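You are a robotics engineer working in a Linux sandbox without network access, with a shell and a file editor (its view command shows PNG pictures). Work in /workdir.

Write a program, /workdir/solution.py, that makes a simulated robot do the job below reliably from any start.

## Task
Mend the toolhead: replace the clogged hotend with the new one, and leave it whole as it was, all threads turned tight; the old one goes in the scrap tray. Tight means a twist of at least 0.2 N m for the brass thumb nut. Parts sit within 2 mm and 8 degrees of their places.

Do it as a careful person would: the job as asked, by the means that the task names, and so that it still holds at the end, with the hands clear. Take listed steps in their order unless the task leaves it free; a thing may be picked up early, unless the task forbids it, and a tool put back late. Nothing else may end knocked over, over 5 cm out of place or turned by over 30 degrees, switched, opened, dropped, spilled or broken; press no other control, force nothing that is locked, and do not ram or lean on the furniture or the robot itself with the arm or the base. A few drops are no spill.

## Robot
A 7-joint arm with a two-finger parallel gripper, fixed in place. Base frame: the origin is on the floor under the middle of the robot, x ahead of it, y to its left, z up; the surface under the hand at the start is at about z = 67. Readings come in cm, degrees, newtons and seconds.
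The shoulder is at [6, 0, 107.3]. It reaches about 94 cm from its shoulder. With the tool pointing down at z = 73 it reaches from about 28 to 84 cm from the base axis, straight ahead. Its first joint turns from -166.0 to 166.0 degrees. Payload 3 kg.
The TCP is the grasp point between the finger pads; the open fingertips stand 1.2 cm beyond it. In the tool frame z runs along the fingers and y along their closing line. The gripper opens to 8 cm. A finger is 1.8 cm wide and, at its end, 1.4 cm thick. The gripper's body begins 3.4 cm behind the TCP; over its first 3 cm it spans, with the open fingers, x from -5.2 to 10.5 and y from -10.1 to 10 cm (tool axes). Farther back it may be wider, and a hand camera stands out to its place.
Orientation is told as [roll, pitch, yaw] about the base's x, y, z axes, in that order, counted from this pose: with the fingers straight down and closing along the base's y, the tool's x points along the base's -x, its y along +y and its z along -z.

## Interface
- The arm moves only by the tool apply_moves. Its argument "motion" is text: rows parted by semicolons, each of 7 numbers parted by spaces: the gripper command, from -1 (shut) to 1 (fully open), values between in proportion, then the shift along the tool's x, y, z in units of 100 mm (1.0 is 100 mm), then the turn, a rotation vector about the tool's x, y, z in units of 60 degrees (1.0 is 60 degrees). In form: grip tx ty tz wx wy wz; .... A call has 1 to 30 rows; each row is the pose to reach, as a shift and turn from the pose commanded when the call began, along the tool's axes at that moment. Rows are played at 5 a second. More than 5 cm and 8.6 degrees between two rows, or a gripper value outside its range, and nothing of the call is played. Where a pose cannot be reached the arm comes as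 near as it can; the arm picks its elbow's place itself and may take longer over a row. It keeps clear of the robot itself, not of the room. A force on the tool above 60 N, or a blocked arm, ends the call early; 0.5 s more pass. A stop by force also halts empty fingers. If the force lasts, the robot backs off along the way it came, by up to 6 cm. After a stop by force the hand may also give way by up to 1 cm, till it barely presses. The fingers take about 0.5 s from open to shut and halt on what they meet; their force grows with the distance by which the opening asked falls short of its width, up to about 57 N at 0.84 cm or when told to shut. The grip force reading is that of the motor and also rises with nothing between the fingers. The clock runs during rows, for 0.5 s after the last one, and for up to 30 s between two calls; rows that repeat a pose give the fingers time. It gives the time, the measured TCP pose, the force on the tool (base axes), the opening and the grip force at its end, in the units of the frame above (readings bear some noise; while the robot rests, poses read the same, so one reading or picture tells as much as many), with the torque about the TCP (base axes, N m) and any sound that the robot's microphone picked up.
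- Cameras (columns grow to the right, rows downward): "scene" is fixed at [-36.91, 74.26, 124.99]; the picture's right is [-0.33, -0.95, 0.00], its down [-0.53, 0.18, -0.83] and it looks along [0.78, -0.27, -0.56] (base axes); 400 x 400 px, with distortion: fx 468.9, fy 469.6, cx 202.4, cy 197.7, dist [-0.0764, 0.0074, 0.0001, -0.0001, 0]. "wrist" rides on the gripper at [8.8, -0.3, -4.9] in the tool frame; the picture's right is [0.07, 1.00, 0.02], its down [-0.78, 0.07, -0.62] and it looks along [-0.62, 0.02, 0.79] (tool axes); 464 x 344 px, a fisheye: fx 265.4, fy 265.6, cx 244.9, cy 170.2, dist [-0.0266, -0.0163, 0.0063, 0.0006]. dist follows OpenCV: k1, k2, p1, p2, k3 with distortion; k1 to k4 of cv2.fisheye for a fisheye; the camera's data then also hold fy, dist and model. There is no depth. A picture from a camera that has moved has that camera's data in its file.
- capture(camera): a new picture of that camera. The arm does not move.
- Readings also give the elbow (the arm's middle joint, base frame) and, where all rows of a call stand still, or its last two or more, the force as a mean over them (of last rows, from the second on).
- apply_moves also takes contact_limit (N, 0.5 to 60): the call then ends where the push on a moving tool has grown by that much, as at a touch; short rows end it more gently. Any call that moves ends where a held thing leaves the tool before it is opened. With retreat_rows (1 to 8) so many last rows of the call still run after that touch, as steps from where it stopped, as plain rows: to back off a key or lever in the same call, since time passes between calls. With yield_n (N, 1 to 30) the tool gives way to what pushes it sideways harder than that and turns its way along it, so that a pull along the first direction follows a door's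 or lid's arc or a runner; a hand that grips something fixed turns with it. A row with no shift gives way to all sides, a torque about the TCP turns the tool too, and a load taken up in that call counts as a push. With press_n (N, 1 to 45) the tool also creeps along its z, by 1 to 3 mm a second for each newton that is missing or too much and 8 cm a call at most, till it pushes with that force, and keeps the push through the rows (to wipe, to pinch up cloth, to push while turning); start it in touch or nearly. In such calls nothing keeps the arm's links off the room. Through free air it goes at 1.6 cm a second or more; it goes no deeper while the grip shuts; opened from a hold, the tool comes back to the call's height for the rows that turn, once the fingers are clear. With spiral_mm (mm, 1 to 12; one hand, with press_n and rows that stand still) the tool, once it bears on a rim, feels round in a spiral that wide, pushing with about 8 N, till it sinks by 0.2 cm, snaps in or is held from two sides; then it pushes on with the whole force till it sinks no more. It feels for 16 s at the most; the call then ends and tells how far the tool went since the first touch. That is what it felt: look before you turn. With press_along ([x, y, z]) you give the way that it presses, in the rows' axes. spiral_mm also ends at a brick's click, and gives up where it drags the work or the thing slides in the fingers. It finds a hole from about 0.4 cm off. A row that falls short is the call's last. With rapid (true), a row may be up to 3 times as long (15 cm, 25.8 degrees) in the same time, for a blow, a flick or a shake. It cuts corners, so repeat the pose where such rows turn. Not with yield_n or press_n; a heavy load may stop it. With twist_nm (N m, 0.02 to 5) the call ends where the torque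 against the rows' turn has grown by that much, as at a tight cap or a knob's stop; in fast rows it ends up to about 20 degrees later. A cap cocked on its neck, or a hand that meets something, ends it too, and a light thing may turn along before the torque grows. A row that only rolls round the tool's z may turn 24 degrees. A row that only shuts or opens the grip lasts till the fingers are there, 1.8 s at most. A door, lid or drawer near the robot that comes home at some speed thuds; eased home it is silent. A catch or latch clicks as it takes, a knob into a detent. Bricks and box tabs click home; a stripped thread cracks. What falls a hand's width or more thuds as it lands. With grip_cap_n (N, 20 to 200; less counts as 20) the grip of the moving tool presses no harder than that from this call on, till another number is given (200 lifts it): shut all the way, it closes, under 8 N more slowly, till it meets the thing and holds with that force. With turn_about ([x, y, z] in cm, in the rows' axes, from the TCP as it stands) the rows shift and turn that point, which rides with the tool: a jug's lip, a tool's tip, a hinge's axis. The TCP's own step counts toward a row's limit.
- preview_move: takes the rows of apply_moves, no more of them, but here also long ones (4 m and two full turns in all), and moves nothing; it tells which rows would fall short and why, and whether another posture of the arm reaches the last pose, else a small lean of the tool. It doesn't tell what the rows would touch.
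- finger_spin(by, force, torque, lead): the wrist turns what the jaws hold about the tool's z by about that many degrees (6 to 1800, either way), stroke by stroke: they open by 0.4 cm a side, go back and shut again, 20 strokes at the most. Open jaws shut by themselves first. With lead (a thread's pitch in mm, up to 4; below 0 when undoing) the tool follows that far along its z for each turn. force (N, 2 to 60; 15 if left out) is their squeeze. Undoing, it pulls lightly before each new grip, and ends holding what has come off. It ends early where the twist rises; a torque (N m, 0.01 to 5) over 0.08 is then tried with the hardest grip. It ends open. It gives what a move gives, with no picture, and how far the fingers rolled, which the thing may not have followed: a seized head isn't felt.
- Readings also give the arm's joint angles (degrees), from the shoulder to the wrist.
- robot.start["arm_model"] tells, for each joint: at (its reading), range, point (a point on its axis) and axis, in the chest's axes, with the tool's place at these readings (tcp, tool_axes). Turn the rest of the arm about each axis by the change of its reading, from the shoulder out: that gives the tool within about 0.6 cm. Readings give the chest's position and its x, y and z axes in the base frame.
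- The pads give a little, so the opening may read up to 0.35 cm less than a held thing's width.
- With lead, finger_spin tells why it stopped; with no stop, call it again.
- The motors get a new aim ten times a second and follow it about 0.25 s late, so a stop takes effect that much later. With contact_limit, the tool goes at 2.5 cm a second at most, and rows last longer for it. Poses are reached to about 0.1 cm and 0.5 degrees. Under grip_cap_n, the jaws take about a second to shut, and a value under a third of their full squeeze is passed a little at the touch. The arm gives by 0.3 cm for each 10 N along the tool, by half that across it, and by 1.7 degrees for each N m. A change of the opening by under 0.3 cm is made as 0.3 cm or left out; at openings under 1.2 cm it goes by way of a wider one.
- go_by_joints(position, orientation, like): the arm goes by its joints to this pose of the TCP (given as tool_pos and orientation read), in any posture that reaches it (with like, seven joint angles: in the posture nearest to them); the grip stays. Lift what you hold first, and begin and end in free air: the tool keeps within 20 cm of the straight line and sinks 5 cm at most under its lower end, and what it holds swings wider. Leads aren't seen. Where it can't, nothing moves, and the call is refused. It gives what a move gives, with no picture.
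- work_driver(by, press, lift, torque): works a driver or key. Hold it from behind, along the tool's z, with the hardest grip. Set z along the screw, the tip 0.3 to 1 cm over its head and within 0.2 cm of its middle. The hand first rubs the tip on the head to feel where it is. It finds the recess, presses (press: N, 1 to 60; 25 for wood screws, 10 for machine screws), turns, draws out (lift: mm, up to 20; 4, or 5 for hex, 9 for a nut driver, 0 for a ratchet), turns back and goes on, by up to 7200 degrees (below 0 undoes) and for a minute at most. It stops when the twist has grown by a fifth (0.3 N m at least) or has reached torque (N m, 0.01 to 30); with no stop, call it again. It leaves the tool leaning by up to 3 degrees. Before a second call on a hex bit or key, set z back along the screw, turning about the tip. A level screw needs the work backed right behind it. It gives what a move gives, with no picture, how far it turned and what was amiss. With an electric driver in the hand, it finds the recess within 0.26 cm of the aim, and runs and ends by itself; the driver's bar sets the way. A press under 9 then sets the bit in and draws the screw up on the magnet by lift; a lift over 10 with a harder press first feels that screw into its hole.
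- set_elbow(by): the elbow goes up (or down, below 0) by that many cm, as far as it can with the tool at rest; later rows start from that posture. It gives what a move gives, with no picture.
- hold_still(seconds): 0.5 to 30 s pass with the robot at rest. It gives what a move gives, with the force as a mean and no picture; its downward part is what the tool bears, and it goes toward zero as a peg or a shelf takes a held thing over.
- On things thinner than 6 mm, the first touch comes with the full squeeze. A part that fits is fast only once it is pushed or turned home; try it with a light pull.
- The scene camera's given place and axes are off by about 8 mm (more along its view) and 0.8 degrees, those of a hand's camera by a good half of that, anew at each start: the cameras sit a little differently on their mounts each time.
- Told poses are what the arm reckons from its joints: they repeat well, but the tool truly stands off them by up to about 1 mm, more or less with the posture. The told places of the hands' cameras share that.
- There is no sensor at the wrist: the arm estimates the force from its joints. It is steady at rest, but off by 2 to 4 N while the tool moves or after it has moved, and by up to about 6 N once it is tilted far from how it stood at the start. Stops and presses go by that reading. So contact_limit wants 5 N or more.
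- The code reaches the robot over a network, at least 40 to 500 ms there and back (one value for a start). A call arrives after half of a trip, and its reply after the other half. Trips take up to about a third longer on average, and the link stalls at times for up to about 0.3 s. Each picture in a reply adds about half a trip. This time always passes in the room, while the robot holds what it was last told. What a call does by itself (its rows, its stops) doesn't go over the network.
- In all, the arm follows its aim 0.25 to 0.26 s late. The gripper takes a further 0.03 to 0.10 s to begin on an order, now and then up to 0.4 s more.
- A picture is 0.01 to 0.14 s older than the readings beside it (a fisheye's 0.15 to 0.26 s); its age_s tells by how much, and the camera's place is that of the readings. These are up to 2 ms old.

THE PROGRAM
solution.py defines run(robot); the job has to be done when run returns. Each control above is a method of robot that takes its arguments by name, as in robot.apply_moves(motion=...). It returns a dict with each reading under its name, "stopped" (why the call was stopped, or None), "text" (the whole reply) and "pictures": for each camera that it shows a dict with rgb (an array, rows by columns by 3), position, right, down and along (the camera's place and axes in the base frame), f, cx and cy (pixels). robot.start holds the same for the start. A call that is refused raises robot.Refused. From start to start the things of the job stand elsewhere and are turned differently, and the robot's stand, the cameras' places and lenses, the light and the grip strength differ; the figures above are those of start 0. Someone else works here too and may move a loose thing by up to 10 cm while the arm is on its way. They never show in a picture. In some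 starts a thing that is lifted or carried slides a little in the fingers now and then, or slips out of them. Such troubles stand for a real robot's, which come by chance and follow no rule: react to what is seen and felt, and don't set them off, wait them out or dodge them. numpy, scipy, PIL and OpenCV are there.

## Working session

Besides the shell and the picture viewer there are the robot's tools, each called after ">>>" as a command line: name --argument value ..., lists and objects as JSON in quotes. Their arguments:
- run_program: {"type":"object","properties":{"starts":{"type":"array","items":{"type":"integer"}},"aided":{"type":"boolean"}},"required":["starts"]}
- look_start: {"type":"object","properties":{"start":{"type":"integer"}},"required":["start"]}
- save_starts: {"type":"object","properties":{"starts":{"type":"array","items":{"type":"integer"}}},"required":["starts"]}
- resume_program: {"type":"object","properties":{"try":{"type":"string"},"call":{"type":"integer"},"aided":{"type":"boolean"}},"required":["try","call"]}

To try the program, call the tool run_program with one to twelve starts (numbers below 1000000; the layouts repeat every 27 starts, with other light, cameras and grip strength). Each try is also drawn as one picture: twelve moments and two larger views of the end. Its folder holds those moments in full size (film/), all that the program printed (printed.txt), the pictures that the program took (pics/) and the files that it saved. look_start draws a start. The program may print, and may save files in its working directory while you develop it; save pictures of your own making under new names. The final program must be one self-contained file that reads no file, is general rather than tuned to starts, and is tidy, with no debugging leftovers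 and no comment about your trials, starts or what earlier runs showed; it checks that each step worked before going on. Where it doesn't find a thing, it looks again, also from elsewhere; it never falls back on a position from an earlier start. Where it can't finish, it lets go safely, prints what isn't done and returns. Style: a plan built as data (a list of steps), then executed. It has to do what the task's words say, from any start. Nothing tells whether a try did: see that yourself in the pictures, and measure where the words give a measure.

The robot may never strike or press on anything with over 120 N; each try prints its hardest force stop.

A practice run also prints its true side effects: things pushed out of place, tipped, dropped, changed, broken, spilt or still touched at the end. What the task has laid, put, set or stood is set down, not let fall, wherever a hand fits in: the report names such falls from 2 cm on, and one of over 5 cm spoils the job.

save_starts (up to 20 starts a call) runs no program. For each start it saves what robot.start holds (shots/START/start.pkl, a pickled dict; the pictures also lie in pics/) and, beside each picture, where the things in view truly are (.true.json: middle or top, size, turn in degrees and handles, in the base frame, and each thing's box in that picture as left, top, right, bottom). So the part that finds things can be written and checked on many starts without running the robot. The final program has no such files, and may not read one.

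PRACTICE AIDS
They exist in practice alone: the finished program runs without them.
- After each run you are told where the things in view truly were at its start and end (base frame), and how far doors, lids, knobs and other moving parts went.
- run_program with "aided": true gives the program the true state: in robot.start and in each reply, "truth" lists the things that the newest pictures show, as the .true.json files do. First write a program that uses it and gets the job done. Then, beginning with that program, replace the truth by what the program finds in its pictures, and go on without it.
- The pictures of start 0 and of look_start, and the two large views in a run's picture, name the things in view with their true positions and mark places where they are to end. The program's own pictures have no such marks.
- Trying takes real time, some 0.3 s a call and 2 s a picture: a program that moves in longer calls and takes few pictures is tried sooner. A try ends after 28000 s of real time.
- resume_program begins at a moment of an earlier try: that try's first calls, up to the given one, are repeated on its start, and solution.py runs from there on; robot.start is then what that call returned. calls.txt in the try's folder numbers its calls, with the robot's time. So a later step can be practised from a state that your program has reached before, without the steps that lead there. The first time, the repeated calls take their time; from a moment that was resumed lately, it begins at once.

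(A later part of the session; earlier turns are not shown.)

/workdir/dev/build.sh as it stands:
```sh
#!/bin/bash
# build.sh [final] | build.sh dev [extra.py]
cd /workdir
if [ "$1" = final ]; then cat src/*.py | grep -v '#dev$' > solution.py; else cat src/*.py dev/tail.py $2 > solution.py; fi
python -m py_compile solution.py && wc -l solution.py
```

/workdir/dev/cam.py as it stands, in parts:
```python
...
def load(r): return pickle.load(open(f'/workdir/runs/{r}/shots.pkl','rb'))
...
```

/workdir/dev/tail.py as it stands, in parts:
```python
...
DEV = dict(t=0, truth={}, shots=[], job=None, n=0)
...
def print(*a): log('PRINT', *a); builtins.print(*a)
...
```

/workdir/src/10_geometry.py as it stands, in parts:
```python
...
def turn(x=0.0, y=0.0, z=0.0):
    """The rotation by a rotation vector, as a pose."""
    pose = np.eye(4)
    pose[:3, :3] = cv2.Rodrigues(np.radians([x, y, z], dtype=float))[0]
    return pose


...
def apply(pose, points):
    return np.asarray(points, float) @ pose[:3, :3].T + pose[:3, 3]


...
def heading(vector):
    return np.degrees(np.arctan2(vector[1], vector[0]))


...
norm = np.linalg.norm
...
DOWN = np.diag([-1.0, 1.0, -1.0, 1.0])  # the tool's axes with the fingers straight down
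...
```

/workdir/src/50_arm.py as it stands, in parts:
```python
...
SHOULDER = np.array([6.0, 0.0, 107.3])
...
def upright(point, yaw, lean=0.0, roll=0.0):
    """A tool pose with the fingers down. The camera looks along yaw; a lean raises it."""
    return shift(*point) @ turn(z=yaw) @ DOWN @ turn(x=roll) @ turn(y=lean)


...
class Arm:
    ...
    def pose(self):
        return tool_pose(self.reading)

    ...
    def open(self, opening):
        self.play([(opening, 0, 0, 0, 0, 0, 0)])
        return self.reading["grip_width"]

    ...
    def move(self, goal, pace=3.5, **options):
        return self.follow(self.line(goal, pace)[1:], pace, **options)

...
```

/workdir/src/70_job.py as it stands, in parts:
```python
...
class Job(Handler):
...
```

```bash
cd /workdir; cut -c1-330 runs/019_start17/log.txt | head -70
```

```text
   0.0 ===== find the toolhead
   4.5     . 1 apply [-21.84  39.11 107.49] 125.7 [-0.   9.9] F [-0.5, -0.7, 0.8] T 0.05 w 8.00 0.00 [ 35 -44  75 120  38  86 -31]  
   5.8     . 2 set_e [-21.82  39.1  107.5 ] 125.4 [0.  9.8] F [-0.2, -0.9, 0.8] T 0.04 w 8.00 0.10 [ 35 -44  75 120  38  86 -31]  out of reach, approached as far as the arm can: row 1
   7.2     . 3 hold_ [-21.83  39.1  107.5 ] 125.4 [0.  9.8] F [-0.3, -0.9, 0.7] T 0.05 w 8.00 0.10 [ 35 -44  75 120  38  86 -31]  
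   7.2 shot 0
  11.1     . 5 apply [ -0.2   47.22 107.5 ] 97.6 [-0.1 10.2] F [0.4, -0.1, -0.2] T 0.07 w 8.00 0.00 [ -7 -79  67 117  61 111 -49]  out of reach, approached as far as the arm can: row 8 (row 8: the arm would meet the robot's body; short by 1.8 cm and 2.0 degrees)
  12.3     . 6 set_e [ -0.25  47.2  107.49] 97.6 [-0.2 10.2] F [0.6, -0.1, -0.7] T 0.03 w 8.00 0.00 [ -7 -79  67 117  61 111 -49]  out of reach, approached as far as the arm can: row 1
  13.7     . 7 hold_ [ -0.25  47.2  107.49] 97.6 [-0.2 10.2] F [0.5, 0.0, -0.7] T 0.03 w 8.00 0.00 [ -7 -79  67 117  61 111 -49]  
  13.7 shot 1
  15.9     . 9 apply [ -0.25  47.2  107.49] 97.6 [-0.2 10.2] F [0.5, 0.1, -0.7] T 0.08 w 8.00 0.10 [ -7 -79  67 117  61 111 -49]  out of reach, approached as far as the arm can: row 1 (row 1: the arm would meet the robot's body; short by 2.6 cm and 7.0 degrees)
  17.2     . 10 set_e [ -0.25  47.2  107.49] 97.6 [-0.2 10.2] F [0.5, -0.1, -0.7] T 0.05 w 8.00 0.10 [ -7 -79  67 117  61 111 -49]  out of reach, approached as far as the arm can: row 1
  18.6     . 11 hold_ [ -0.25  47.2  107.49] 97.6 [-0.2 10.2] F [0.5, 0.0, -0.7] T 0.04 w 8.00 0.00 [ -7 -79  67 117  61 111 -49]  
  18.6 shot 2
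  20.7     . 13 apply [ -0.25  47.2  107.49] 97.6 [-0.2 10.2] F [0.6, 0.1, -0.6] T 0.05 w 8.00 0.00 [ -7 -79  67 117  61 111 -49]  out of reach, approached as far as the arm can: row 1 (row 1: the arm would meet the robot's body; short by 2.8 cm and 7.0 degrees)
  21.9     . 14 set_e [ -0.25  47.2  107.49] 97.6 [-0.2 10.2] F [0.5, 0.0, -0.7] T 0.04 w 8.00 0.00 [ -7 -79  67 117  61 111 -49]  out of reach, approached as far as the arm can: row 1
  23.5     . 15 hold_ [ -0.25  47.2  107.49] 97.6 [-0.2 10.2] F [0.5, 0.0, -0.7] T 0.05 w 8.00 0.00 [ -7 -79  67 117  61 111 -49]  
  23.5 shot 3
  23.5 size 0.00
  25.7     . 17 apply [ -0.25  47.2  107.49] 97.6 [-0.2 10.2] F [0.6, 0.0, -0.6] T 0.06 w 8.00 0.00 [ -7 -79  67 117  61 111 -49]  out of reach, approached as far as the arm can: row 1 (row 1: the arm would meet the robot's body; short by 3.3 cm and 4.0 degrees)
  26.9     . 18 set_e [ -0.25  47.2  107.49] 97.6 [-0.2 10.2] F [0.6, 0.0, -0.7] T 0.05 w 8.00 0.10 [ -7 -79  67 117  61 111 -49]  out of reach, approached as far as the arm can: row 1
  28.4     . 19 hold_ [ -0.25  47.2  107.49] 97.6 [-0.2 10.2] F [0.6, 0.0, -0.7] T 0.05 w 8.00 0.10 [ -7 -79  67 117  61 111 -49]  
  28.4 shot 4
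  30.6     . 21 apply [ -0.25  47.2  107.49] 97.6 [-0.2 10.2] F [0.6, 0.1, -0.7] T 0.07 w 8.00 0.00 [ -7 -79  67 117  61 111 -49]  out of reach, approached as far as the arm can: row 1 (row 1: the arm would meet the robot's body; short by 2.6 cm and 7.0 degrees)
  31.9     . 22 set_e [ -0.25  47.2  107.49] 97.6 [-0.2 10.2] F [0.6, 0.0, -0.6] T 0.07 w 8.00 0.10 [ -7 -79  67 117  61 111 -49]  out of reach, approached as far as the arm can: row 1
  33.4     . 23 hold_ [ -0.25  47.2  107.49] 97.6 [-0.2 10.2] F [0.5, -0.1, -0.6] T 0.05 w 8.00 0.10 [ -7 -79  67 117  61 111 -49]  
  33.4 shot 5
  35.6     . 25 apply [ -0.25  47.2  107.49] 97.6 [-0.2 10.2] F [0.6, 0.0, -0.8] T 0.06 w 8.00 0.10 [ -7 -79  67 117  61 111 -49]  out of reach, approached as far as the arm can: row 1 (row 1: the arm would meet the robot's body; short by 2.8 cm and 7.0 degrees)
  36.7     . 26 set_e [ -0.25  47.2  107.49] 97.6 [-0.2 10.2] F [0.6, -0.1, -0.7] T 0.05 w 8.00 0.20 [ -7 -79  67 117  61 111 -49]  out of reach, approached as far as the arm can: row 1
  38.1     . 27 hold_ [ -0.25  47.2  107.49] 97.6 [-0.2 10.2] F [0.5, 0.0, -0.8] T 0.04 w 8.00 0.10 [ -7 -79  67 117  61 111 -49]  
  38.1 shot 6
  38.1 size 0.00
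  40.2     . 29 apply [ -0.41  47.37 107.5 ] 97.6 [-0.2 10.2] F [0.6, 0.0, -0.2] T 0.09 w 8.00 0.00 [ -7 -79  67 117  61 111 -49]  out of reach, approached as far as the arm can: row 1 (row 1: the arm would meet the robot's body; short by 2.9 cm and 2.0 degrees)
  41.4     . 30 set_e [ -0.41  47.36 107.5 ] 97.6 [-0.2 10.2] F [0.6, -0.1, -0.3] T 0.08 w 8.00 0.00 [ -7 -79  67 117  61 111 -49]  out of reach, approached as far as the arm can: row 1
  42.8     . 31 hold_ [ -0.41  47.36 107.5 ] 97.6 [-0.2 10.2] F [0.6, -0.1, -0.2] T 0.09 w 8.00 0.10 [ -7 -79  67 117  61 111 -49]  
  42.8 shot 7
  45.1     . 33 apply [ -0.41  47.36 107.5 ] 97.6 [-0.2 10.2] F [0.6, -0.1, -0.2] T 0.07 w 8.00 0.10 [ -7 -79  67 117  61 111 -49]  out of reach, approached as far as the arm can: row 1 (row 1: the arm would meet the robot's body; short by 2.6 cm and 7.0 degrees)
  46.3     . 34 set_e [ -0.41  47.36 107.5 ] 97.6 [-0.2 10.2] F [0.6, -0.1, -0.3] T 0.06 w 8.00 0.00 [ -7 -79  67 117  61 111 -49]  out of reach, approached as far as the arm can: row 1
  47.7     . 35 hold_ [ -0.41  47.36 107.5 ] 97.6 [-0.2 10.2] F [0.6, -0.1, -0.3] T 0.09 w 8.00 0.10 [ -7 -79  67 117  61 111 -49]  
  47.7 shot 8
  49.8     . 37 apply [ -0.41  47.36 107.5 ] 97.6 [-0.2 10.2] F [0.5, -0.1, -0.3] T 0.10 w 8.00 0.00 [ -7 -79  67 117  61 111 -49]  out of reach, approached as far as the arm can: row 1 (row 1: the arm would meet the robot's body; short by 2.9 cm and 7.0 degrees)
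  51.0     . 38 set_e [ -0.41  47.36 107.5 ] 97.6 [-0.2 10.2] F [0.6, -0.1, -0.2] T 0.09 w 8.00 0.10 [ -7 -79  67 117  61 111 -49]  out of reach, approached as far as the arm can: row 1
  52.4     . 39 hold_ [ -0.41  47.36 107.5 ] 97.6 [-0.2 10.2] F [0.5, -0.2, -0.2] T 0.10 w 8.00 0.10 [ -7 -79  67 117  61 111 -49]  
  52.4 shot 9
  52.4 size 0.00
  56.7     . 41 apply [-38.73  36.76 107.58] 140.8 [ 0.2 10. ] F [0.9, -0.6, -0.6] T 0.21 w 8.00 0.00 [ 20 -81  70  95  72 117 -43]  
  59.1     . 42 set_e [-38.68  36.81 107.57] 140.5 [0.1 9.9] F [0.8, -0.5, -0.7] T -0.12 w 8.00 0.00 [ 22 -28 107 100  26  82 -18]  
  60.5     . 43 hold_ [-38.69  36.8  107.55] 140.5 [0.1 9.9] F [0.8, -0.8, -0.8] T -0.10 w 8.00 0.10 [ 22 -29 107 101  26  82 -18]  
  60.5 shot 10
  63.9     . 45 apply [-41.29   7.97 107.54] 170.4 [-0.2 10. ] F [-0.9, -0.1, 0.1] T 0.07 w 8.00 0.00 [ 91 -24  72 122  21  77 -18]  
  65.4     . 46 set_e [-41.28   7.96 107.52] 170.5 [-0. 10.] F [0.4, -2.0, 0.2] T 0.10 w 8.00 0.10 [101 -15  65 123  13  74 -11]  out of reach, approached as far as the arm can: row 1
  66.8     . 47 hold_ [-41.27   7.98 107.54] 170.5 [ 0.1 10. ] F [0.3, -0.5, 0.7] T 0.05 w 8.00 0.00 [101 -15  65 123  13  74 -11]  
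  66.8 shot 11
  70.0     . 49 apply [-23.95  29.49 107.52] 135.5 [ 0.  10.2] F [0.2, -0.8, -0.8] T -0.14 w 8.00 0.20 [ 88 -22  43 133  14  74 -13]  
  71.5     . 50 set_e [-23.95  29.48 107.5 ] 135.5 [-0.1 10.2] F [-0.2, -0.4, -0.1] T 0.04 w 8.00 0.10 [ 99 -20  34 134  10  73  -9]  out of reach, approached as far as the arm can: row 1
  72.8     . 51 hold_ [-23.95  29.48 107.52] 135.5 [-0.1 10.2] F [-0.2, -0.3, -0.1] T 0.03 w 8.00 0.10 [ 99 -20  34 134  10  74  -9]  
  72.8 shot 12
  78.1     . 53 apply [ -4.74  36.66 107.47] 106.6 [ 0.  10.2] F [-1.8, -1.0, -0.3] T 0.12 w 8.00 0.20 [  8 -93  59 133  60 120 -59]  out of reach, approached as far as the arm can: row 7 (row 7: the arm would meet the robot's body; short by 2.2 cm and 3.0 degrees)
  79.4     . 54 set_e [ -4.79  36.65 107.47] 106.7 [-0.1 10.2] F [-1.9, -1.0, -0.3] T 0.11 w 8.00 0.00 [  8 -93  59 133  60 120 -59]  out of reach, approached as far as the arm can: row 1
  80.8     . 55 hold_ [ -4.79  36.65 107.47] 106.7 [-0.1 10.2] F [-1.8, -1.0, -0.3] T 0.12 w 8.00 0.00 [  8 -93  59 133  60 120 -59]  
  80.8 shot 13
  83.4     . 57 apply [ -1.95  38.94 107.26] 99.3 [0.  9.9] F [-0.7, -0.6, -0.2] T 0.04 w 8.00 0.10 [ -2 -98  58 130  64 125 -58]  out of reach, approached as far as the arm can: row 2 (row 2: the arm would meet the robot's body; short by 3.1 cm and 6.0 degrees)
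  84.6     . 58 set_e [ -1.96  38.9  107.26] 99.3 [0.  9.9] F [-0.1, -0.2, 0.3] T 0.06 w 8.00 0.20 [ -2 -98  58 130  64 125 -58]  out of reach, approached as far as the arm can: row 1
  86.2     . 59 hold_ [ -1.96  38.9  107.26] 99.3 [0.  9.9] F [-0.1, -0.1, 0.2] T 0.05 w 8.00 0.00 [ -2 -98  58 130  64 125 -58]  
  86.2 shot 14
  88.1     . 61 apply [ -1.96  38.9  107.26] 99.3 [0.  9.9] F [-0.1, 0.1, 0.3] T 0.06 w 8.00 0.10 [ -2 -98  58 130  64 125 -58]  out of reach, approached as far as the arm can: row 1 (row 1: the arm would meet the robot's body; short by 3.5 cm and 5.0 degrees)
  89.3     . 62 set_e [ -1.96  38.9  107.26] 99.3 [0.  9.9] F [-0.1, 0.0, 0.3] T 0.05 w 8.00 0.10 [ -2 -98  58 130  64 125 -58]  out of reach, approached as far as the arm can: row 1
  90.8     . 63 hold_ [ -1.96  38.9  107.26] 99.3 [0.  9.9] F [-0.1, 0.0, 0.3] T 0.06 w 8.00 0.20 [ -2 -98  58 130  64 125 -58]  
  90.8 shot 15
  92.9     . 65 apply [  0.54  41.24 107.26] 96.5 [ 0.1 10. ] F [0.0, -1.0, -0.1] T 0.06 w 8.00 0.20 [ -7 -95  59 127  65 124 -57]  out of reach, approached as far as the arm can: row 2 (row 2: the arm would meet the robot's body; short by 3.4 cm and 3.0 degrees)
  94.1     . 66 set_e [  0.52  41.23 107.28] 96.6 [ 0.1 10. ] F [0.0, -1.2, -0.1] T 0.05 w 8.00 0.30 [ -7 -96  59 127  65 124 -57]  out of reach, approached as far as the arm can: row 1
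```

```bash
cd /workdir; ls shots; python - <<'E'
import pickle,glob,numpy as np
for s in sorted(int(x.split('/')[1]) for x in glob.glob('shots/*/start.pkl')):
    d=pickle.load(open(f'shots/{s}/start.pkl','rb'))
    print(s,d['tool_pos'],d['orientation'],d['joint angles'],d['elbow'])
d=pickle.load(open('shots/17/start.pkl','rb'))
print(d.keys()); print(d['arm_model']); print(d['text'])
E
```

```text
0
1
10
1000
11
12
123456
13
14
15
16
17
18
19
2
20
21
22
23
24
25
26
27
28
3
4
5
54
55
6
7
8
9
0 [23.51, 36.06, 98.2] [0.1, 0.0, 0.0] [62.8, -18.0, 1.3, 152.5, 0.6, 45.5, 63.6] [5.0, -1.61, 139.9]
1 [44.73, 29.33, 97.51] [0.0, 0.0, 0.1] [36.5, -2.9, 0.6, 137.5, 0.0, 45.4, 37.0] [11.3, 3.99, 139.31]
2 [-12.17, 41.55, 94.59] [-0.1, 0.0, 0.0] [79.6, -5.7, 34.4, 144.8, 5.0, 40.1, 109.9] [2.09, 4.4, 139.39]
3 [39.41, 28.3, 101.07] [0.1, -0.1, 0.0] [39.5, -14.3, 0.7, 144.1, 0.3, 50.2, 40.1] [6.09, 0.22, 139.98]
4 [-13.5, 50.24, 101.7] [0.0, 0.0, -0.1] [112.4, 2.0, -1.2, 124.5, 0.1, 53.5, 111.2] [2.58, 8.71, 138.61]
5 [29.21, 37.95, 102.39] [-0.1, 0.0, 0.1] [57.8, -14.3, 0.7, 141.8, 0.2, 52.5, 58.3] [6.0, 0.2, 139.99]
6 [19.97, 42.49, 98.39] [-0.1, 0.0, -0.2] [71.2, -10.1, 0.7, 144.1, 0.1, 46.0, 71.9] [6.8, 2.49, 139.9]
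7 [-2.06, 42.28, 102.47] [0.0, 0.1, 0.1] [52.2, -24.7, 47.1, 143.5, 21.8, 55.9, 83.8] [-3.69, -2.68, 138.4]
8 [-5.68, 41.55, 94.66] [0.0, 0.0, 0.0] [59.3, -12.0, 47.5, 148.5, 13.6, 40.5, 95.7] [0.21, 2.09, 139.41]
9 [-2.58, 40.95, 103.66] [-0.1, 0.0, 0.0] [62.9, -25.1, 37.5, 144.7, 18.0, 57.1, 87.7] [-1.89, -4.39, 138.7]
10 [27.61, -35.11, 102.07] [0.0, 0.0, 0.0] [-56.7, -19.8, -1.7, 147.7, -0.7, 52.1, -57.8] [4.19, 2.29, 139.8]
11 [4.94, 41.95, 90.29] [0.1, -0.1, 0.2] [67.1, -4.4, 24.9, 152.5, 3.2, 31.5, 88.9] [4.79, 6.01, 139.39]
12 [44.13, 13.22, 96.02] [0.0, 0.0, 0.1] [18.8, -14.8, 0.3, 153.2, 0.0, 41.6, 19.0] [5.89, -0.02, 140.01]
13 [20.49, 50.21, 100.46] [0.0, 0.0, -0.1] [73.4, 0.3, 0.5, 128.6, 0.0, 51.1, 74.0] [8.31, 8.11, 138.89]
14 [43.68, 35.06, 98.41] [0.0, 0.0, -0.1] [42.4, 0.7, 0.6, 131.4, 0.0, 47.8, 43.0] [12.29, 5.91, 138.8]
15 [44.33, 34.2, 93.38] [0.0, 0.0, 0.0] [41.3, 5.7, 0.4, 133.8, -0.1, 40.5, 41.8] [14.51, 7.51, 137.9]
16 [-3.48, 42.21, 93.26] [0.0, 0.0, 0.0] [60.2, -8.6, 43.5, 149.1, 9.7, 37.6, 95.6] [1.71, 3.9, 139.41]
17 [-19.65, 36.04, 107.5] [0.0, 0.0, 0.0] [54.8, -42.1, 61.1, 135.1, 37.9, 72.7, 95.1] [-10.4, -10.71, 133.4]
18 [22.4, 49.71, 103.37] [-0.1, -0.1, 0.2] [71.6, -1.7, 0.2, 126.4, -0.1, 55.4, 71.7] [8.3, 6.91, 139.08]
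19 [19.61, 42.46, 103.62] [0.0, 0.0, 0.0] [71.8, -15.1, 0.4, 140.7, 0.1, 54.4, 72.1] [5.88, -0.2, 140.0]
20 [34.19, 43.16, 105.38] [0.0, 0.0, 0.0] [56.4, -4.4, 0.4, 126.4, 0.0, 57.9, 56.8] [9.2, 4.91, 139.4]
21 [41.13, 37.95, 102.0] [-0.1, 0.1, -0.1] [46.7, -1.8, 0.5, 128.6, 0.0, 53.2, 47.3] [10.91, 5.3, 139.1]
22 [19.07, 38.57, 107.12] [0.0, 0.0, 0.0] [70.0, -24.5, 1.2, 143.9, 0.6, 60.6, 70.8] [3.89, -5.2, 139.5]
23 [18.49, 41.3, 93.4] [0.0, 0.0, 0.0] [73.1, -6.7, 0.1, 149.4, 0.0, 37.3, 73.1] [7.3, 4.29, 139.59]
24 [-13.67, 37.08, 111.95] [-0.1, -0.1, 0.0] [54.5, -43.0, 51.7, 134.3, 33.1, 78.1, 89.6] [-9.6, -10.69, 133.9]
25 [40.04, 39.15, 101.99] [0.0, 0.0, 0.0] [48.4, -1.6, 0.6, 128.4, 0.0, 53.1, 49.0] [10.79, 5.59, 139.1]
26 [-7.31, 47.96, 113.53] [0.0, 0.0, -0.1] [49.6, -18.0, 50.6, 120.9, 14.6, 71.3, 94.0] [-1.98, 0.5, 139.0]
27 [-3.38, 40.9, 100.33] [0.0, 0.1, -0.1] [61.1, -22.3, 41.6, 147.2, 18.9, 51.5, 88.5] [-1.79, -2.91, 138.9]
28 [-16.37, 48.14, 100.87] [0.0, 0.0, 0.0] [114.0, 1.3, 1.0, 126.7, 0.0, 52.0, 114.9] [2.21, 8.11, 138.69]
54 [29.29, 32.07, 98.01] [0.0, 0.0, 0.0] [53.4, -18.5, 0.7, 153.3, 0.3, 45.2, 53.8] [4.59, -1.69, 139.91]
55 [41.67, 24.86, 100.67] [0.0, 0.0, 0.0] [34.4, -14.5, 0.5, 144.9, 0.1, 49.6, 34.8] [6.01, 0.1, 140.0]
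1000 [-1.29, 39.05, 100.65] [-0.1, -0.1, 0.1] [61.8, -26.8, 38.8, 150.5, 20.7, 52.9, 84.6] [-2.6, -5.1, 138.43]
123456 [42.39, 7.96, 95.41] [0.0, 0.0, 0.0] [11.9, -19.7, 0.4, 159.0, 0.2, 40.7, 12.2] [3.22, -0.51, 139.8]
dict_keys(['stopped', 'text', 'time_s', 'tool_pos', 'orientation', 'wrist_force', 'torque', 'grip_width', 'grasp_force', 'joint angles', 'elbow', 'chest position', 'chest axes', 'pictures', 'arm_model'])
{'at': [54.79, -42.06, 61.09, 135.14, 37.87, 72.7, 95.07], 'range': [[-164.0, 164.0], [-99.0, 99.0], [-164.0, 164.0], [6.0, 174.0], [-164.0, 164.0], [-33.0, 179.0], [-209.0, 119.0]], 'point': [[6.0, 0.0, 0.0], [6.0, 0.0, 0.0], [-6.2, -17.3, 23.46], [-10.4, -10.71, 26.13], [-18.87, 27.28, 20.91], [-18.87, 27.28, 20.91], [-19.65, 36.04, 10.2]], 'axis': [[0.0, 0.0, 1.0], [-0.8171, 0.5765, 0.0], [-0.3862, -0.5474, 0.7425], [-0.7697, -0.2524, -0.5864], [-0.0848, 0.9508, -0.2979], [-0.996, -0.089, -0.0006], [0.0007, -0.0006, -1.0]], 'slides': [False, False, False, False, False, False, False], 'tcp': [-19.64, 36.03, 0.2], 'tool_axes': [[-1.0, -0.0006, -0.0007], [-0.0006, 1.0, -0.0006], [0.0007, -0.0006, -1.0]]}
time_s: 0.0
tool_pos: [-19.65, 36.04, 107.5]
orientation: [0.0, 0.0, 0.0]
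wrist_force: [-0.1, -0.1, 0.0]
torque: [-0.01, -0.01, 0.01]
grip_width: 8.0
grasp_force: 0.0
joint angles: [54.8, -42.1, 61.1, 135.1, 37.9, 72.7, 95.1]
elbow: [-10.4, -10.71, 133.4]
chest position: [-0.0, 0.02, 107.3]
chest axes: [[1.0, 0.0, 0.0], [0.0, 1.0, 0.0], [0.0, 0.0, 1.0]]
```

```bash
cd /workdir; ls runs; grep -h -i -E "joints|refus" runs/018*/log.txt runs/018*/printed.txt 2>/dev/null | cut -c1-400 | head -20; ls runs/018*
```

```text
003_start0
004_start0
005_start0
006_start0
007_start0
008_start0
009_start0
010_start0
011_start0
013_start0
014_start0
015_start0
015_start13
016_start0
016_start13
016_start5
017_start1
017_start10
017_start13
017_start14
017_start16
017_start17
017_start18
017_start3
017_start4
017_start8
018_start13
018_start17
019_start17
019_start4
go_by_joints{'position': [17.645455812786082, 40.35323232298061, 100.46], 'orientation': [0, 0, 73.90249843115345], 'like': [73.90249843115345, 0.3, 0, 128.6, 0, 51.1, 0]} t 2.6 [17.71, 40.35, 100.48] [-0.1, 0.2, 73.9] F [0.3, -0.2, 0.3] T [-0.2, 0.21, -0.07] w 8.01 0.1 j7 -3.8 | None | 
go_by_joints{'position': [40.85949446098668, 23.426814677297447, 100.46], 'orientation': [0, 0, 33.90249843115345], 'like': [33.90249843115345, 0.3, 0, 128.6, 0, 51.1, 0]} t 4.5 [40.87, 23.38, 100.48] [0.2, 0.0, 34.1] F [0.1, 0.4, -0.9] T [-0.07, 0.05, 0.17] w 8.01 0.1 j7 -2.4 | None | 
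    a.call('go_by_joints',position=[float(v) for v in q],orientation=[0,0,float(az+d)],like=[float(az+d),j[1],0,j[3],0,j[5],0]); print('##',a.last['joint angles'],a.last['elbow'])
Refused: it found no way there; nothing moved
runs/018_start13:
calls.txt
film
film.png
log.txt
pics
printed.txt
shots.pkl
solution.py

runs/018_start17:
film
film.png
log.txt
pics
printed.txt
solution.py
```

View /workdir/runs/019_start17/film.png

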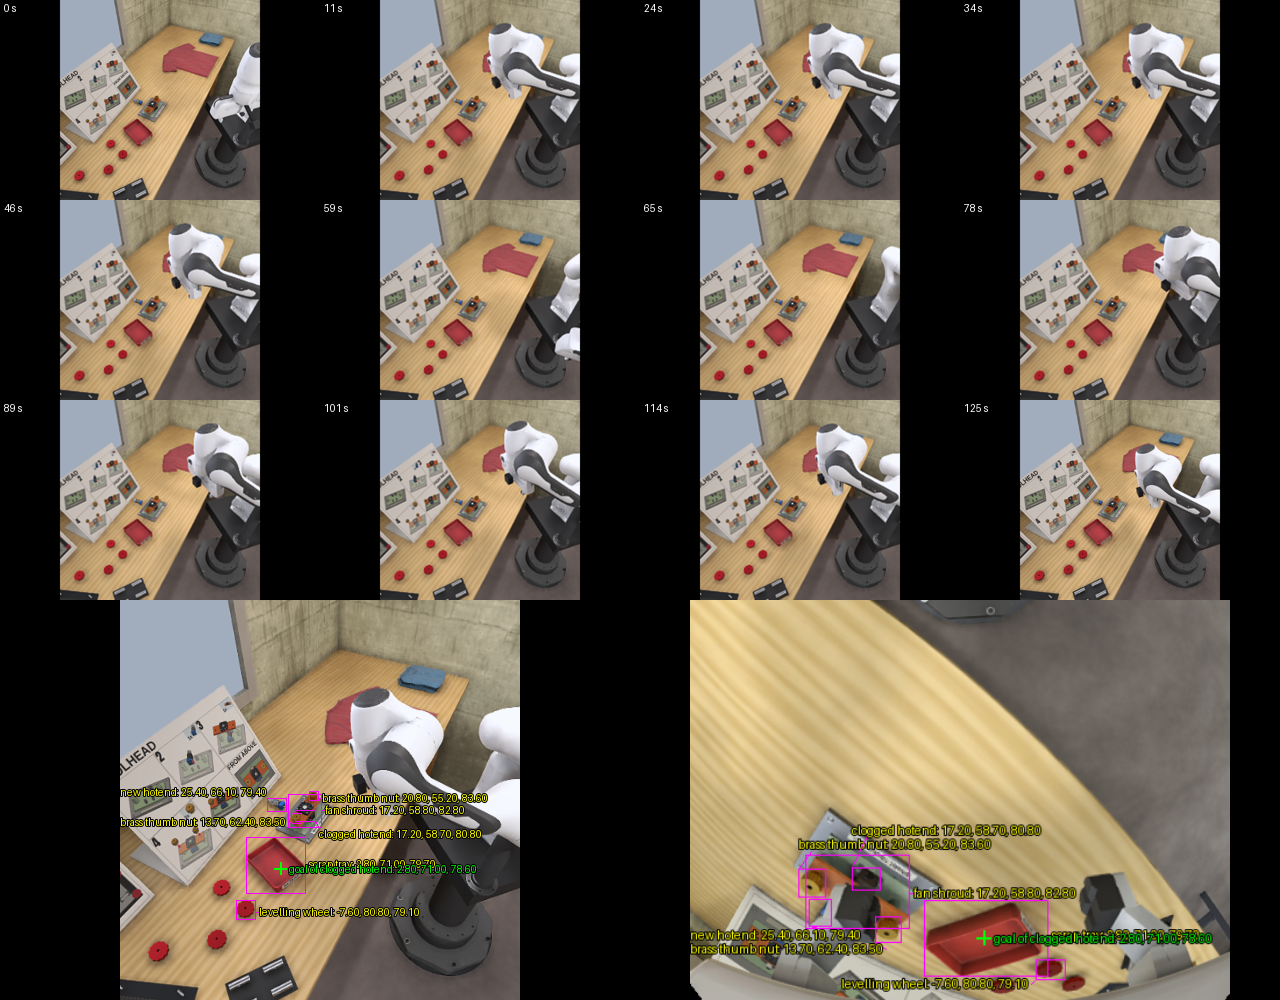

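```bash
cd /workdir; cut -c1-250 runs/019_start17/log.txt | grep -v hold_ | tail -60
```

```text
  49.8     . 37 apply [ -0.41  47.36 107.5 ] 97.6 [-0.2 10.2] F [0.5, -0.1, -0.3] T 0.10 w 8.00 0.00 [ -7 -79  67 117  61 111 -49]  out of reach, approached as far as the arm can: row 1 (row 1: the arm would meet the robot's body; short by 2.9 cm and
  51.0     . 38 set_e [ -0.41  47.36 107.5 ] 97.6 [-0.2 10.2] F [0.6, -0.1, -0.2] T 0.09 w 8.00 0.10 [ -7 -79  67 117  61 111 -49]  out of reach, approached as far as the arm can: row 1
  52.4 shot 9
  52.4 size 0.00
  56.7     . 41 apply [-38.73  36.76 107.58] 140.8 [ 0.2 10. ] F [0.9, -0.6, -0.6] T 0.21 w 8.00 0.00 [ 20 -81  70  95  72 117 -43]  
  59.1     . 42 set_e [-38.68  36.81 107.57] 140.5 [0.1 9.9] F [0.8, -0.5, -0.7] T -0.12 w 8.00 0.00 [ 22 -28 107 100  26  82 -18]  
  60.5 shot 10
  63.9     . 45 apply [-41.29   7.97 107.54] 170.4 [-0.2 10. ] F [-0.9, -0.1, 0.1] T 0.07 w 8.00 0.00 [ 91 -24  72 122  21  77 -18]  
  65.4     . 46 set_e [-41.28   7.96 107.52] 170.5 [-0. 10.] F [0.4, -2.0, 0.2] T 0.10 w 8.00 0.10 [101 -15  65 123  13  74 -11]  out of reach, approached as far as the arm can: row 1
  66.8 shot 11
  70.0     . 49 apply [-23.95  29.49 107.52] 135.5 [ 0.  10.2] F [0.2, -0.8, -0.8] T -0.14 w 8.00 0.20 [ 88 -22  43 133  14  74 -13]  
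  71.5     . 50 set_e [-23.95  29.48 107.5 ] 135.5 [-0.1 10.2] F [-0.2, -0.4, -0.1] T 0.04 w 8.00 0.10 [ 99 -20  34 134  10  73  -9]  out of reach, approached as far as the arm can: row 1
  72.8 shot 12
  78.1     . 53 apply [ -4.74  36.66 107.47] 106.6 [ 0.  10.2] F [-1.8, -1.0, -0.3] T 0.12 w 8.00 0.20 [  8 -93  59 133  60 120 -59]  out of reach, approached as far as the arm can: row 7 (row 7: the arm would meet the robot's body; short by 2.2 cm a
  79.4     . 54 set_e [ -4.79  36.65 107.47] 106.7 [-0.1 10.2] F [-1.9, -1.0, -0.3] T 0.11 w 8.00 0.00 [  8 -93  59 133  60 120 -59]  out of reach, approached as far as the arm can: row 1
  80.8 shot 13
  83.4     . 57 apply [ -1.95  38.94 107.26] 99.3 [0.  9.9] F [-0.7, -0.6, -0.2] T 0.04 w 8.00 0.10 [ -2 -98  58 130  64 125 -58]  out of reach, approached as far as the arm can: row 2 (row 2: the arm would meet the robot's body; short by 3.1 cm and 
  84.6     . 58 set_e [ -1.96  38.9  107.26] 99.3 [0.  9.9] F [-0.1, -0.2, 0.3] T 0.06 w 8.00 0.20 [ -2 -98  58 130  64 125 -58]  out of reach, approached as far as the arm can: row 1
  86.2 shot 14
  88.1     . 61 apply [ -1.96  38.9  107.26] 99.3 [0.  9.9] F [-0.1, 0.1, 0.3] T 0.06 w 8.00 0.10 [ -2 -98  58 130  64 125 -58]  out of reach, approached as far as the arm can: row 1 (row 1: the arm would meet the robot's body; short by 3.5 cm and 5.
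  89.3     . 62 set_e [ -1.96  38.9  107.26] 99.3 [0.  9.9] F [-0.1, 0.0, 0.3] T 0.05 w 8.00 0.10 [ -2 -98  58 130  64 125 -58]  out of reach, approached as far as the arm can: row 1
  90.8 shot 15
  92.9     . 65 apply [  0.54  41.24 107.26] 96.5 [ 0.1 10. ] F [0.0, -1.0, -0.1] T 0.06 w 8.00 0.20 [ -7 -95  59 127  65 124 -57]  out of reach, approached as far as the arm can: row 2 (row 2: the arm would meet the robot's body; short by 3.4 cm and
  94.1     . 66 set_e [  0.52  41.23 107.28] 96.6 [ 0.1 10. ] F [0.0, -1.2, -0.1] T 0.05 w 8.00 0.30 [ -7 -96  59 127  65 124 -57]  out of reach, approached as far as the arm can: row 1
  95.5 shot 16
  97.8     . 69 apply [  0.52  41.23 107.28] 96.6 [ 0.1 10. ] F [-0.1, -1.1, -0.1] T 0.04 w 8.00 0.10 [ -7 -96  59 127  65 124 -57]  out of reach, approached as far as the arm can: row 1 (row 1: the arm would meet the robot's body; short by 3.3 cm an
  99.0     . 70 set_e [  0.52  41.23 107.28] 96.6 [ 0.1 10. ] F [-0.1, -1.2, -0.1] T 0.06 w 8.00 0.10 [ -7 -96  59 127  65 124 -57]  out of reach, approached as far as the arm can: row 1
 100.4 shot 17
 102.7     . 73 apply [  1.04  41.98 106.81] 94.3 [ 0.1 10.1] F [0.3, -1.0, 1.0] T 0.08 w 8.00 0.00 [ -7 -94  60 126  65 122 -55]  out of reach, approached as far as the arm can: row 1 (row 1: the arm would meet the robot's body; short by 2.2 cm and 
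 104.0     . 74 set_e [  1.05  41.99 106.8 ] 94.3 [ 0.1 10.1] F [0.5, -0.8, 0.8] T 0.07 w 8.00 0.00 [ -7 -94  60 126  65 122 -55]  out of reach, approached as far as the arm can: row 1
 105.4 shot 18
 105.4 size 1.10
 105.4 ===== measure the toolhead
 107.8     . 77 apply [-24.08  -1.26  30.8 ] 48.1 [0.4 9.5] F [0.1, -0.5, 1.3] T 0.10 w 8.00 0.10 [ -8 -92  62 126  66 120 -53]  out of reach, approached as far as the arm can: row 2 (row 2: the arm would meet the robot's body; short by 2.0 cm and 4.
 109.0     . 78 set_e [-24.1   -1.26  30.8 ] 48.1 [0.3 9.4] F [0.0, -0.6, 1.3] T 0.12 w 8.00 0.00 [ -8 -92  62 126  66 120 -53]  out of reach, approached as far as the arm can: row 1
 109.0 PRINT measure the toolhead: the arm has not got where it was sent
 109.0 ===== measure the toolhead
 110.4     . 79 apply [-23.07  -1.27  30.18] 46.0 [0.2 9. ] F [1.0, -0.3, 0.5] T -0.04 w 8.00 0.10 [ -8 -90  63 126  66 117 -50]  out of reach, approached as far as the arm can: row 2 (row 2: the arm would meet the robot's body; short by 2.3 cm and 4
 111.6     . 80 set_e [-23.09  -1.25  30.19] 46.1 [0.2 8.9] F [0.8, -0.2, 0.5] T -0.04 w 8.00 0.00 [ -8 -90  63 126  66 117 -50]  out of reach, approached as far as the arm can: row 1
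 111.6 PRINT measure the toolhead: the arm has not got where it was sent
 111.6 ===== measure the toolhead
 113.0     . 81 apply [-23.01  -1.22  30.12] 45.6 [0.2 9. ] F [0.5, -0.2, 0.7] T 0.01 w 8.00 0.10 [ -8 -90  64 126  67 117 -50]  out of reach, approached as far as the arm can: row 2 (row 2: the arm would meet the robot's body; short by 3.2 cm and 6.
 114.2     . 82 set_e [-23.02  -1.21  30.12] 45.6 [0.2 8.9] F [0.5, -0.1, 0.6] T 0.02 w 8.00 0.10 [ -8 -90  64 126  67 117 -50]  out of reach, approached as far as the arm can: row 1
 114.2 PRINT measure the toolhead: the arm has not got where it was sent
 114.2 ===== measure the toolhead
 115.6     . 83 apply [-23.02  -1.21  30.12] 45.6 [0.2 8.9] F [0.4, -0.1, 0.5] T 0.02 w 8.00 0.10 [ -8 -90  64 126  67 117 -50]  out of reach, approached as far as the arm can: row 2 (row 2: the arm would meet the robot's body; short by 3.3 cm and 6.
 116.8     . 84 set_e [-23.02  -1.21  30.12] 45.6 [0.2 8.9] F [0.5, -0.2, 0.5] T -0.02 w 8.00 0.10 [ -8 -90  64 126  67 117 -50]  out of reach, approached as far as the arm can: row 1
 116.8 PRINT measure the toolhead: the arm has not got where it was sent
 116.8 ===== measure the toolhead
 118.3     . 85 apply [-23.02  -1.21  30.12] 45.6 [0.2 8.9] F [0.5, -0.1, 0.5] T 0.01 w 8.00 0.10 [ -8 -90  64 126  67 117 -50]  out of reach, approached as far as the arm can: row 2 (row 2: the arm would meet the robot's body; short by 3.3 cm and 6.
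 119.6     . 86 set_e [-23.02  -1.21  30.12] 45.6 [0.2 8.9] F [0.5, -0.1, 0.5] T 0.00 w 8.00 0.20 [ -8 -90  64 126  67 117 -50]  out of reach, approached as far as the arm can: row 1
 119.6 PRINT measure the toolhead: the arm has not got where it was sent
 119.6 ===== measure the toolhead
 120.9     . 87 apply [-23.02  -1.21  30.12] 45.6 [0.2 8.9] F [0.5, -0.2, 0.6] T 0.00 w 8.00 0.10 [ -8 -90  64 126  67 117 -50]  out of reach, approached as far as the arm can: row 2 (row 2: the arm would meet the robot's body; short by 3.3 cm and 6.
 122.1     . 88 set_e [-23.02  -1.21  30.12] 45.6 [0.2 8.9] F [0.5, -0.2, 0.5] T 0.00 w 8.00 0.10 [ -8 -90  64 126  67 117 -50]  out of reach, approached as far as the arm can: row 1
 122.1 PRINT measure the toolhead: the arm has not got where it was sent
 123.2     . 89 apply [-23.02  -1.21  30.12] 45.6 [0.2 8.9] F [0.5, -0.1, 0.4] T -0.02 w 8.00 0.10 [ -8 -90  64 126  67 117 -50]  
 124.8     . 90 apply [-22.99  -1.26  22.24] 45.6 [0.2 9. ] F [0.5, 0.0, 0.8] T 0.13 w 8.00 0.10 [ -6 -99  71 132  77 116 -50]  out of reach, approached as far as the arm can: row 3 (row 3: the arm would meet the robot's body; short by 2.3 cm and 0.0
 124.8 PRINT Not done: measure the toolhead; look over the bench
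 124.8 cpu 7.15
```

```bash
cd /workdir; cat > /tmp/x.py <<'E'
def _run(robot):
    job = Job(robot); DEV['job'] = job; arm = job.arm
    home = arm.pose[:3, 3]; az = heading(home - SHOULDER); r0 = norm((home - SHOULDER)[:2])
    def J(tag): builtins.print(tag, np.round(arm.reading['joint angles']).astype(int))
    J('start')
    def go(daz, r, dz, dyaw, lean=0):
        p = SHOULDER + apply(turn(z=az + daz), [r, 0, (home - SHOULDER)[2] + dz])
        T = upright(p, az + daz + dyaw, lean)
        e = Rotation.from_matrix((T @ DOWN)[:3, :3]).as_euler('xyz', degrees=True)
        try:
            arm.reading = robot.go_by_joints(position=p.tolist(), orientation=e.tolist(), like=[az + daz, 0, 0, 125, 0, 55, -dyaw]); arm.aim = arm.pose
            J(f'go {daz,r,dz,dyaw}'); return True
        except robot.Refused as ex:
            builtins.print('refused', daz, r, dz, dyaw, str(ex)[:30]); return False
    for a in [(0, 48, 0, 0), (-30, 48, 0, 0), (-30, 48, 0, -45), (-20, r0, 0, -90), (-30, 55, 0, -60), (-60, 48, 0, -30), (-30, 48, -8, -45)]:
        if go(*a): break
    for daz, r, dz in [(-30, 48, 0), (-50, 48, 0), (-45, 58, -8)]:
        arm.move(upright(SHOULDER + apply(turn(z=az + daz), [r, 0, (home - SHOULDER)[2] + dz]), az + daz, 10)); J(f'move {daz,r}')
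E
dev/build.sh dev /tmp/x.py
```

```text
1450 solution.py
```

>>> run_program --starts '[17,24,26,7,9,8]' --aided true

```text
start 17: the program ran to its end; ended at 10 s after 10 calls; force stops 0; side effects: none; picture: runs/020_start17/film.png
truly, at the start (base frame, cm): new hotend middle [25.4, 66.1, 79.4], turned -47.0 degrees; fan shroud middle [17.2, 58.8, 82.8], turned -46.0 degrees; brass thumb nut middle [13.7, 62.4, 83.5], turned -46.0 degrees; brass thumb nut middle [20.8, 55.2, 83.6], turned 59.0 degrees; clogged hotend middle [17.2, 58.7, 80.8], turned -46.0 degrees; scrap tray top [2.8, 71.0, 78.6], turned -64.0 degrees
truly, at the end (base frame, cm): new hotend middle [25.4, 66.1, 79.4], turned -47.0 degrees; fan shroud middle [17.2, 58.8, 82.8], turned -46.0 degrees; brass thumb nut middle [13.7, 62.4, 83.5], turned -46.0 degrees; brass thumb nut middle [20.8, 55.2, 83.6], turned 59.0 degrees; clogged hotend middle [17.2, 58.7, 80.8], turned -46.0 degrees; scrap tray top [2.8, 71.0, 78.6], turned -64.0 degrees; scrap tray middle [2.8, 71.0, 79.7], turned -64.0 degrees
start [ 55 -42  61 135  38  73  95]
refused 0 48 0 0 it found no way there; nothing
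refused -30 48 0 0 it found no way there; nothing
refused -30 48 0 -45 it found no way there; nothing
refused -20 44.23577850563952 0 -90 it found no way there; nothing
refused -30 55 0 -60 it found no way there; nothing
refused -60 48 0 -30 it found no way there; nothing
refused -30 48 -8 -45 it found no way there; nothing
move (-30, 48) [ 17 -77  64 130  64 104  21]
move (-50, 48) [ -2 -96  58 129  73 124  -2]
move (-45, 58) [ -7 -91  62 126  73 120 -11]

start 24: the program ran to its end; ended at 8 s after 10 calls; force stops 0; side effects: none; picture: runs/020_start24/film.png
truly, at the start (base frame, cm): new hotend middle [39.8, 60.0, 76.5], turned 114.0 degrees; fan shroud middle [23.1, 66.3, 80.0], turned -47.0 degrees; brass thumb nut middle [19.6, 70.0, 80.7], turned -47.0 degrees; brass thumb nut middle [26.6, 62.6, 80.7], turned -47.0 degrees; clogged hotend middle [23.0, 66.3, 78.0], turned -47.0 degrees; scrap tray top [16.1, 81.1, 75.8], turned 139.0 degrees
truly, at the end (base frame, cm): new hotend middle [39.8, 60.0, 76.5], turned 114.0 degrees; fan shroud middle [23.1, 66.3, 80.0], turned -47.0 degrees; brass thumb nut middle [19.6, 70.0, 80.7], turned -47.0 degrees; brass thumb nut middle [26.6, 62.6, 80.7], turned -47.0 degrees; clogged hotend middle [23.0, 66.3, 78.0], turned -47.0 degrees; scrap tray top [16.1, 81.1, 75.8], turned 139.0 degrees
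start [ 54 -43  52 134  33  78  90]
refused 0 48 0 0 it found no way there; nothing
refused -30 48 0 0 it found no way there; nothing
refused -30 48 0 -45 it found no way there; nothing
refused -20 41.97422185103614 0 -90 it found no way there; nothing
refused -30 55 0 -60 it found no way there; nothing
refused -60 48 0 -30 it found no way there; nothing
refused -30 48 -8 -45 it found no way there; nothing
move (-30, 48) [  4 -92  53 128  68 122  25]
move (-50, 48) [ -4 -97  50 127  71 129  15]
move (-45, 58) [ -4 -97  50 127  71 128  15]

start 26: the program ran to its end; ended at 9 s after 4 calls; force stops 0; side effects: none; picture: runs/020_start26/film.png
truly, at the start (base frame, cm): new hotend middle [45.2, 51.4, 78.1], turned 34.0 degrees; fan shroud middle [33.1, 64.9, 81.7], turned -50.0 degrees; brass thumb nut middle [29.7, 69.0, 82.5], turned -144.0 degrees; brass thumb nut middle [36.5, 60.9, 82.4], turned 55.0 degrees; clogged hotend middle [33.0, 64.9, 79.6], turned -50.0 degrees; scrap tray top [22.9, 80.0, 77.3], turned -63.0 degrees
truly, at the end (base frame, cm): new hotend middle [45.2, 51.4, 78.1], turned 34.0 degrees; fan shroud middle [33.1, 64.9, 81.7], turned -50.0 degrees; brass thumb nut middle [29.7, 69.0, 82.5], turned -144.0 degrees; brass thumb nut middle [36.5, 60.9, 82.4], turned 55.0 degrees; clogged hotend middle [33.0, 64.9, 79.6], turned -50.0 degrees; scrap tray top [22.9, 80.0, 77.3], turned -63.0 degrees; toolhead leaflet middle [52.4, 80.1, 91.2], turned -57.0 degrees; scrap tray middle [22.9, 80.0, 78.3], turned -63.0 degrees
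start [ 50 -18  51 121  15  71  94]
go (0, 48, 0, 0) [102 -14   3 124   1  70  -1]
move (-30, 48) [ 84  -8  -8 116  -1  82   1]
move (-50, 48) [ 78  -9 -21 116  -3  82   2]
move (-45, 58) [ 77  13 -18 103   4  75  -3]

start 7: the program ran to its end; ended at 8 s after 4 calls; force stops 0; side effects: none; picture: runs/020_start7/film.png
truly, at the start (base frame, cm): new hotend middle [12.9, 39.4, 68.8], turned -73.0 degrees; fan shroud middle [15.5, 54.1, 71.9], turned -42.0 degrees; brass thumb nut middle [12.1, 57.1, 72.6], turned -69.0 degrees; brass thumb nut middle [18.8, 51.1, 72.5], turned 113.0 degrees; clogged hotend middle [15.4, 54.1, 70.1], turned -42.0 degrees; scrap tray top [4.8, 63.7, 68.2], turned -25.0 degrees; scrap tray middle [4.8, 63.7, 69.1], turned -25.0 degrees; linear bearing middle [-16.3, 63.3, 68.8], turned -42.0 degrees; linear bearing middle [-13.4, 66.5, 68.8], turned -42.0 degrees; levelling wheel middle [-8.5, 70.7, 68.5], turned -50.0 degrees
truly, at the end (base frame, cm): new hotend middle [12.9, 39.4, 68.8], turned -73.0 degrees; fan shroud middle [15.5, 54.1, 71.9], turned -42.0 degrees; brass thumb nut middle [12.1, 57.1, 72.6], turned -69.0 degrees; brass thumb nut middle [18.8, 51.1, 72.5], turned 113.0 degrees; clogged hotend middle [15.4, 54.1, 70.1], turned -42.0 degrees; scrap tray top [4.8, 63.7, 68.2], turned -25.0 degrees; toolhead leaflet middle [36.1, 66.0, 79.3], turned -28.0 degrees; red t-shirt middle [55.7, 20.2, 68.0], its own corners (two of the hem, then the upper outer ends) [[53.4, -3.3, 67.9], [32.6, 15.4, 68.1], [46.1, 41.5, 68.1], [78.0, 12.9, 68.1]], the middle of its top edge [66.9, 32.6, 67.9], 100% lying open
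start [ 52 -25  47 144  22  56  84]
go (0, 48, 0, 0) [ 96  -8   4 136   1  53   0]
move (-30, 48) [ 78  -3  -7 128   0  65   0]
move (-50, 48) [ 66  -3 -16 127  -1  66   0]
move (-45, 58) [ 73  20 -19 110   7  61  -4]

start 9: the program ran to its end; ended at 8 s after 4 calls; force stops 0; side effects: none; picture: runs/020_start9/film.png
truly, at the start (base frame, cm): new hotend middle [33.7, 54.7, 77.5], turned 139.0 degrees; fan shroud middle [10.8, 62.0, 81.1], turned -41.0 degrees; brass thumb nut middle [6.8, 65.5, 81.7], turned -41.0 degrees; brass thumb nut middle [14.8, 58.6, 81.7], turned -41.0 degrees; clogged hotend middle [10.8, 62.0, 78.9], turned -41.0 degrees; scrap tray top [-0.9, 76.8, 76.7], turned -33.0 degrees; scrap tray middle [-0.9, 76.8, 77.7], turned -33.0 degrees
truly, at the end (base frame, cm): new hotend middle [33.7, 54.7, 77.5], turned 139.0 degrees; fan shroud middle [10.8, 62.0, 81.1], turned -41.0 degrees; brass thumb nut middle [6.8, 65.5, 81.7], turned -41.0 degrees; brass thumb nut middle [14.8, 58.6, 81.7], turned -41.0 degrees; clogged hotend middle [10.8, 62.0, 78.9], turned -41.0 degrees; scrap tray top [-0.9, 76.8, 76.7], turned -33.0 degrees; toolhead leaflet middle [34.0, 83.0, 90.8], turned -44.0 degrees; red t-shirt middle [59.2, 23.2, 76.5], its own corners (two of the hem, then the upper outer ends) [[57.1, -3.6, 76.5], [33.0, 17.1, 76.6], [47.7, 47.1, 76.6], [84.6, 15.5, 76.6]], the middle of its top edge [71.5, 37.6, 76.5], 100% lying open
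start [ 63 -25  38 145  18  57  88]
go (0, 48, 0, 0) [ 98  -9   3 134   1  55  -1]
move (-30, 48) [ 80  -4  -8 127  -1  67   1]
move (-50, 48) [ 68  -4 -16 127  -1  67   0]
move (-45, 58) [ 74  19 -19 110   7  62  -5]

start 8: the program ran to its end; ended at 8 s after 4 calls; force stops 0; side effects: none; picture: runs/020_start8/film.png
truly, at the start (base frame, cm): new hotend middle [44.8, 57.8, 64.4], turned 54.0 degrees; fan shroud middle [27.5, 63.7, 67.5], turned -1.0 degrees; brass thumb nut middle [23.1, 63.8, 68.0], turned -1.0 degrees; brass thumb nut middle [32.0, 63.6, 68.0], turned -1.0 degrees; clogged hotend middle [27.5, 63.6, 65.7], turned -1.0 degrees; scrap tray top [13.0, 65.8, 63.8], turned 5.0 degrees; linear bearing middle [-2.9, 48.6, 64.5], turned -20.0 degrees; linear bearing middle [-10.0, 51.1, 64.5], turned -20.0 degrees; linear bearing middle [-1.6, 52.3, 64.5], turned -20.0 degrees; bearing rest middle [-5.8, 51.7, 63.8], turned -20.0 degrees; linear bearing middle [-8.7, 54.8, 64.5], turned -20.0 degrees; belt clamp middle [-25.2, 45.8, 64.1], turned 2.0 degrees; levelling wheel middle [-9.7, 62.4, 64.2], turned -13.0 degrees; levelling wheel middle [-7.1, 69.3, 64.2], turned -42.0 degrees; heated bed middle [-23.8, 64.7, 65.0], turned -9.0 degrees; scrap tray middle [13.0, 65.8, 64.7], turned 5.0 degrees
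truly, at the end (base frame, cm): new hotend middle [44.8, 57.8, 64.4], turned 54.0 degrees; fan shroud middle [27.5, 63.7, 67.5], turned -1.0 degrees; brass thumb nut middle [23.1, 63.8, 68.0], turned -1.0 degrees; brass thumb nut middle [32.0, 63.6, 68.0], turned -1.0 degrees; clogged hotend middle [27.5, 63.6, 65.7], turned -1.0 degrees; scrap tray top [13.0, 65.8, 63.8], turned 5.0 degrees; scrap tray middle [13.0, 65.8, 64.7], turned 5.0 degrees; linear bearing middle [-1.6, 52.3, 64.5], turned -20.0 degrees; toolhead leaflet middle [29.0, 91.0, 76.3], turned -4.0 degrees; linear bearing middle [-2.9, 48.6, 64.5], turned -20.0 degrees
start [ 59 -12  48 148  14  40  96]
go (0, 48, 0, 0) [ 92  -1  14 140   0  41   0]
move (-30, 48) [ 74   3   2 132   0  54   0]
move (-50, 48) [ 62   4  -7 132   0  54  -1]
move (-45, 58) [ 68  26  -7 113   4  51  -3]
```

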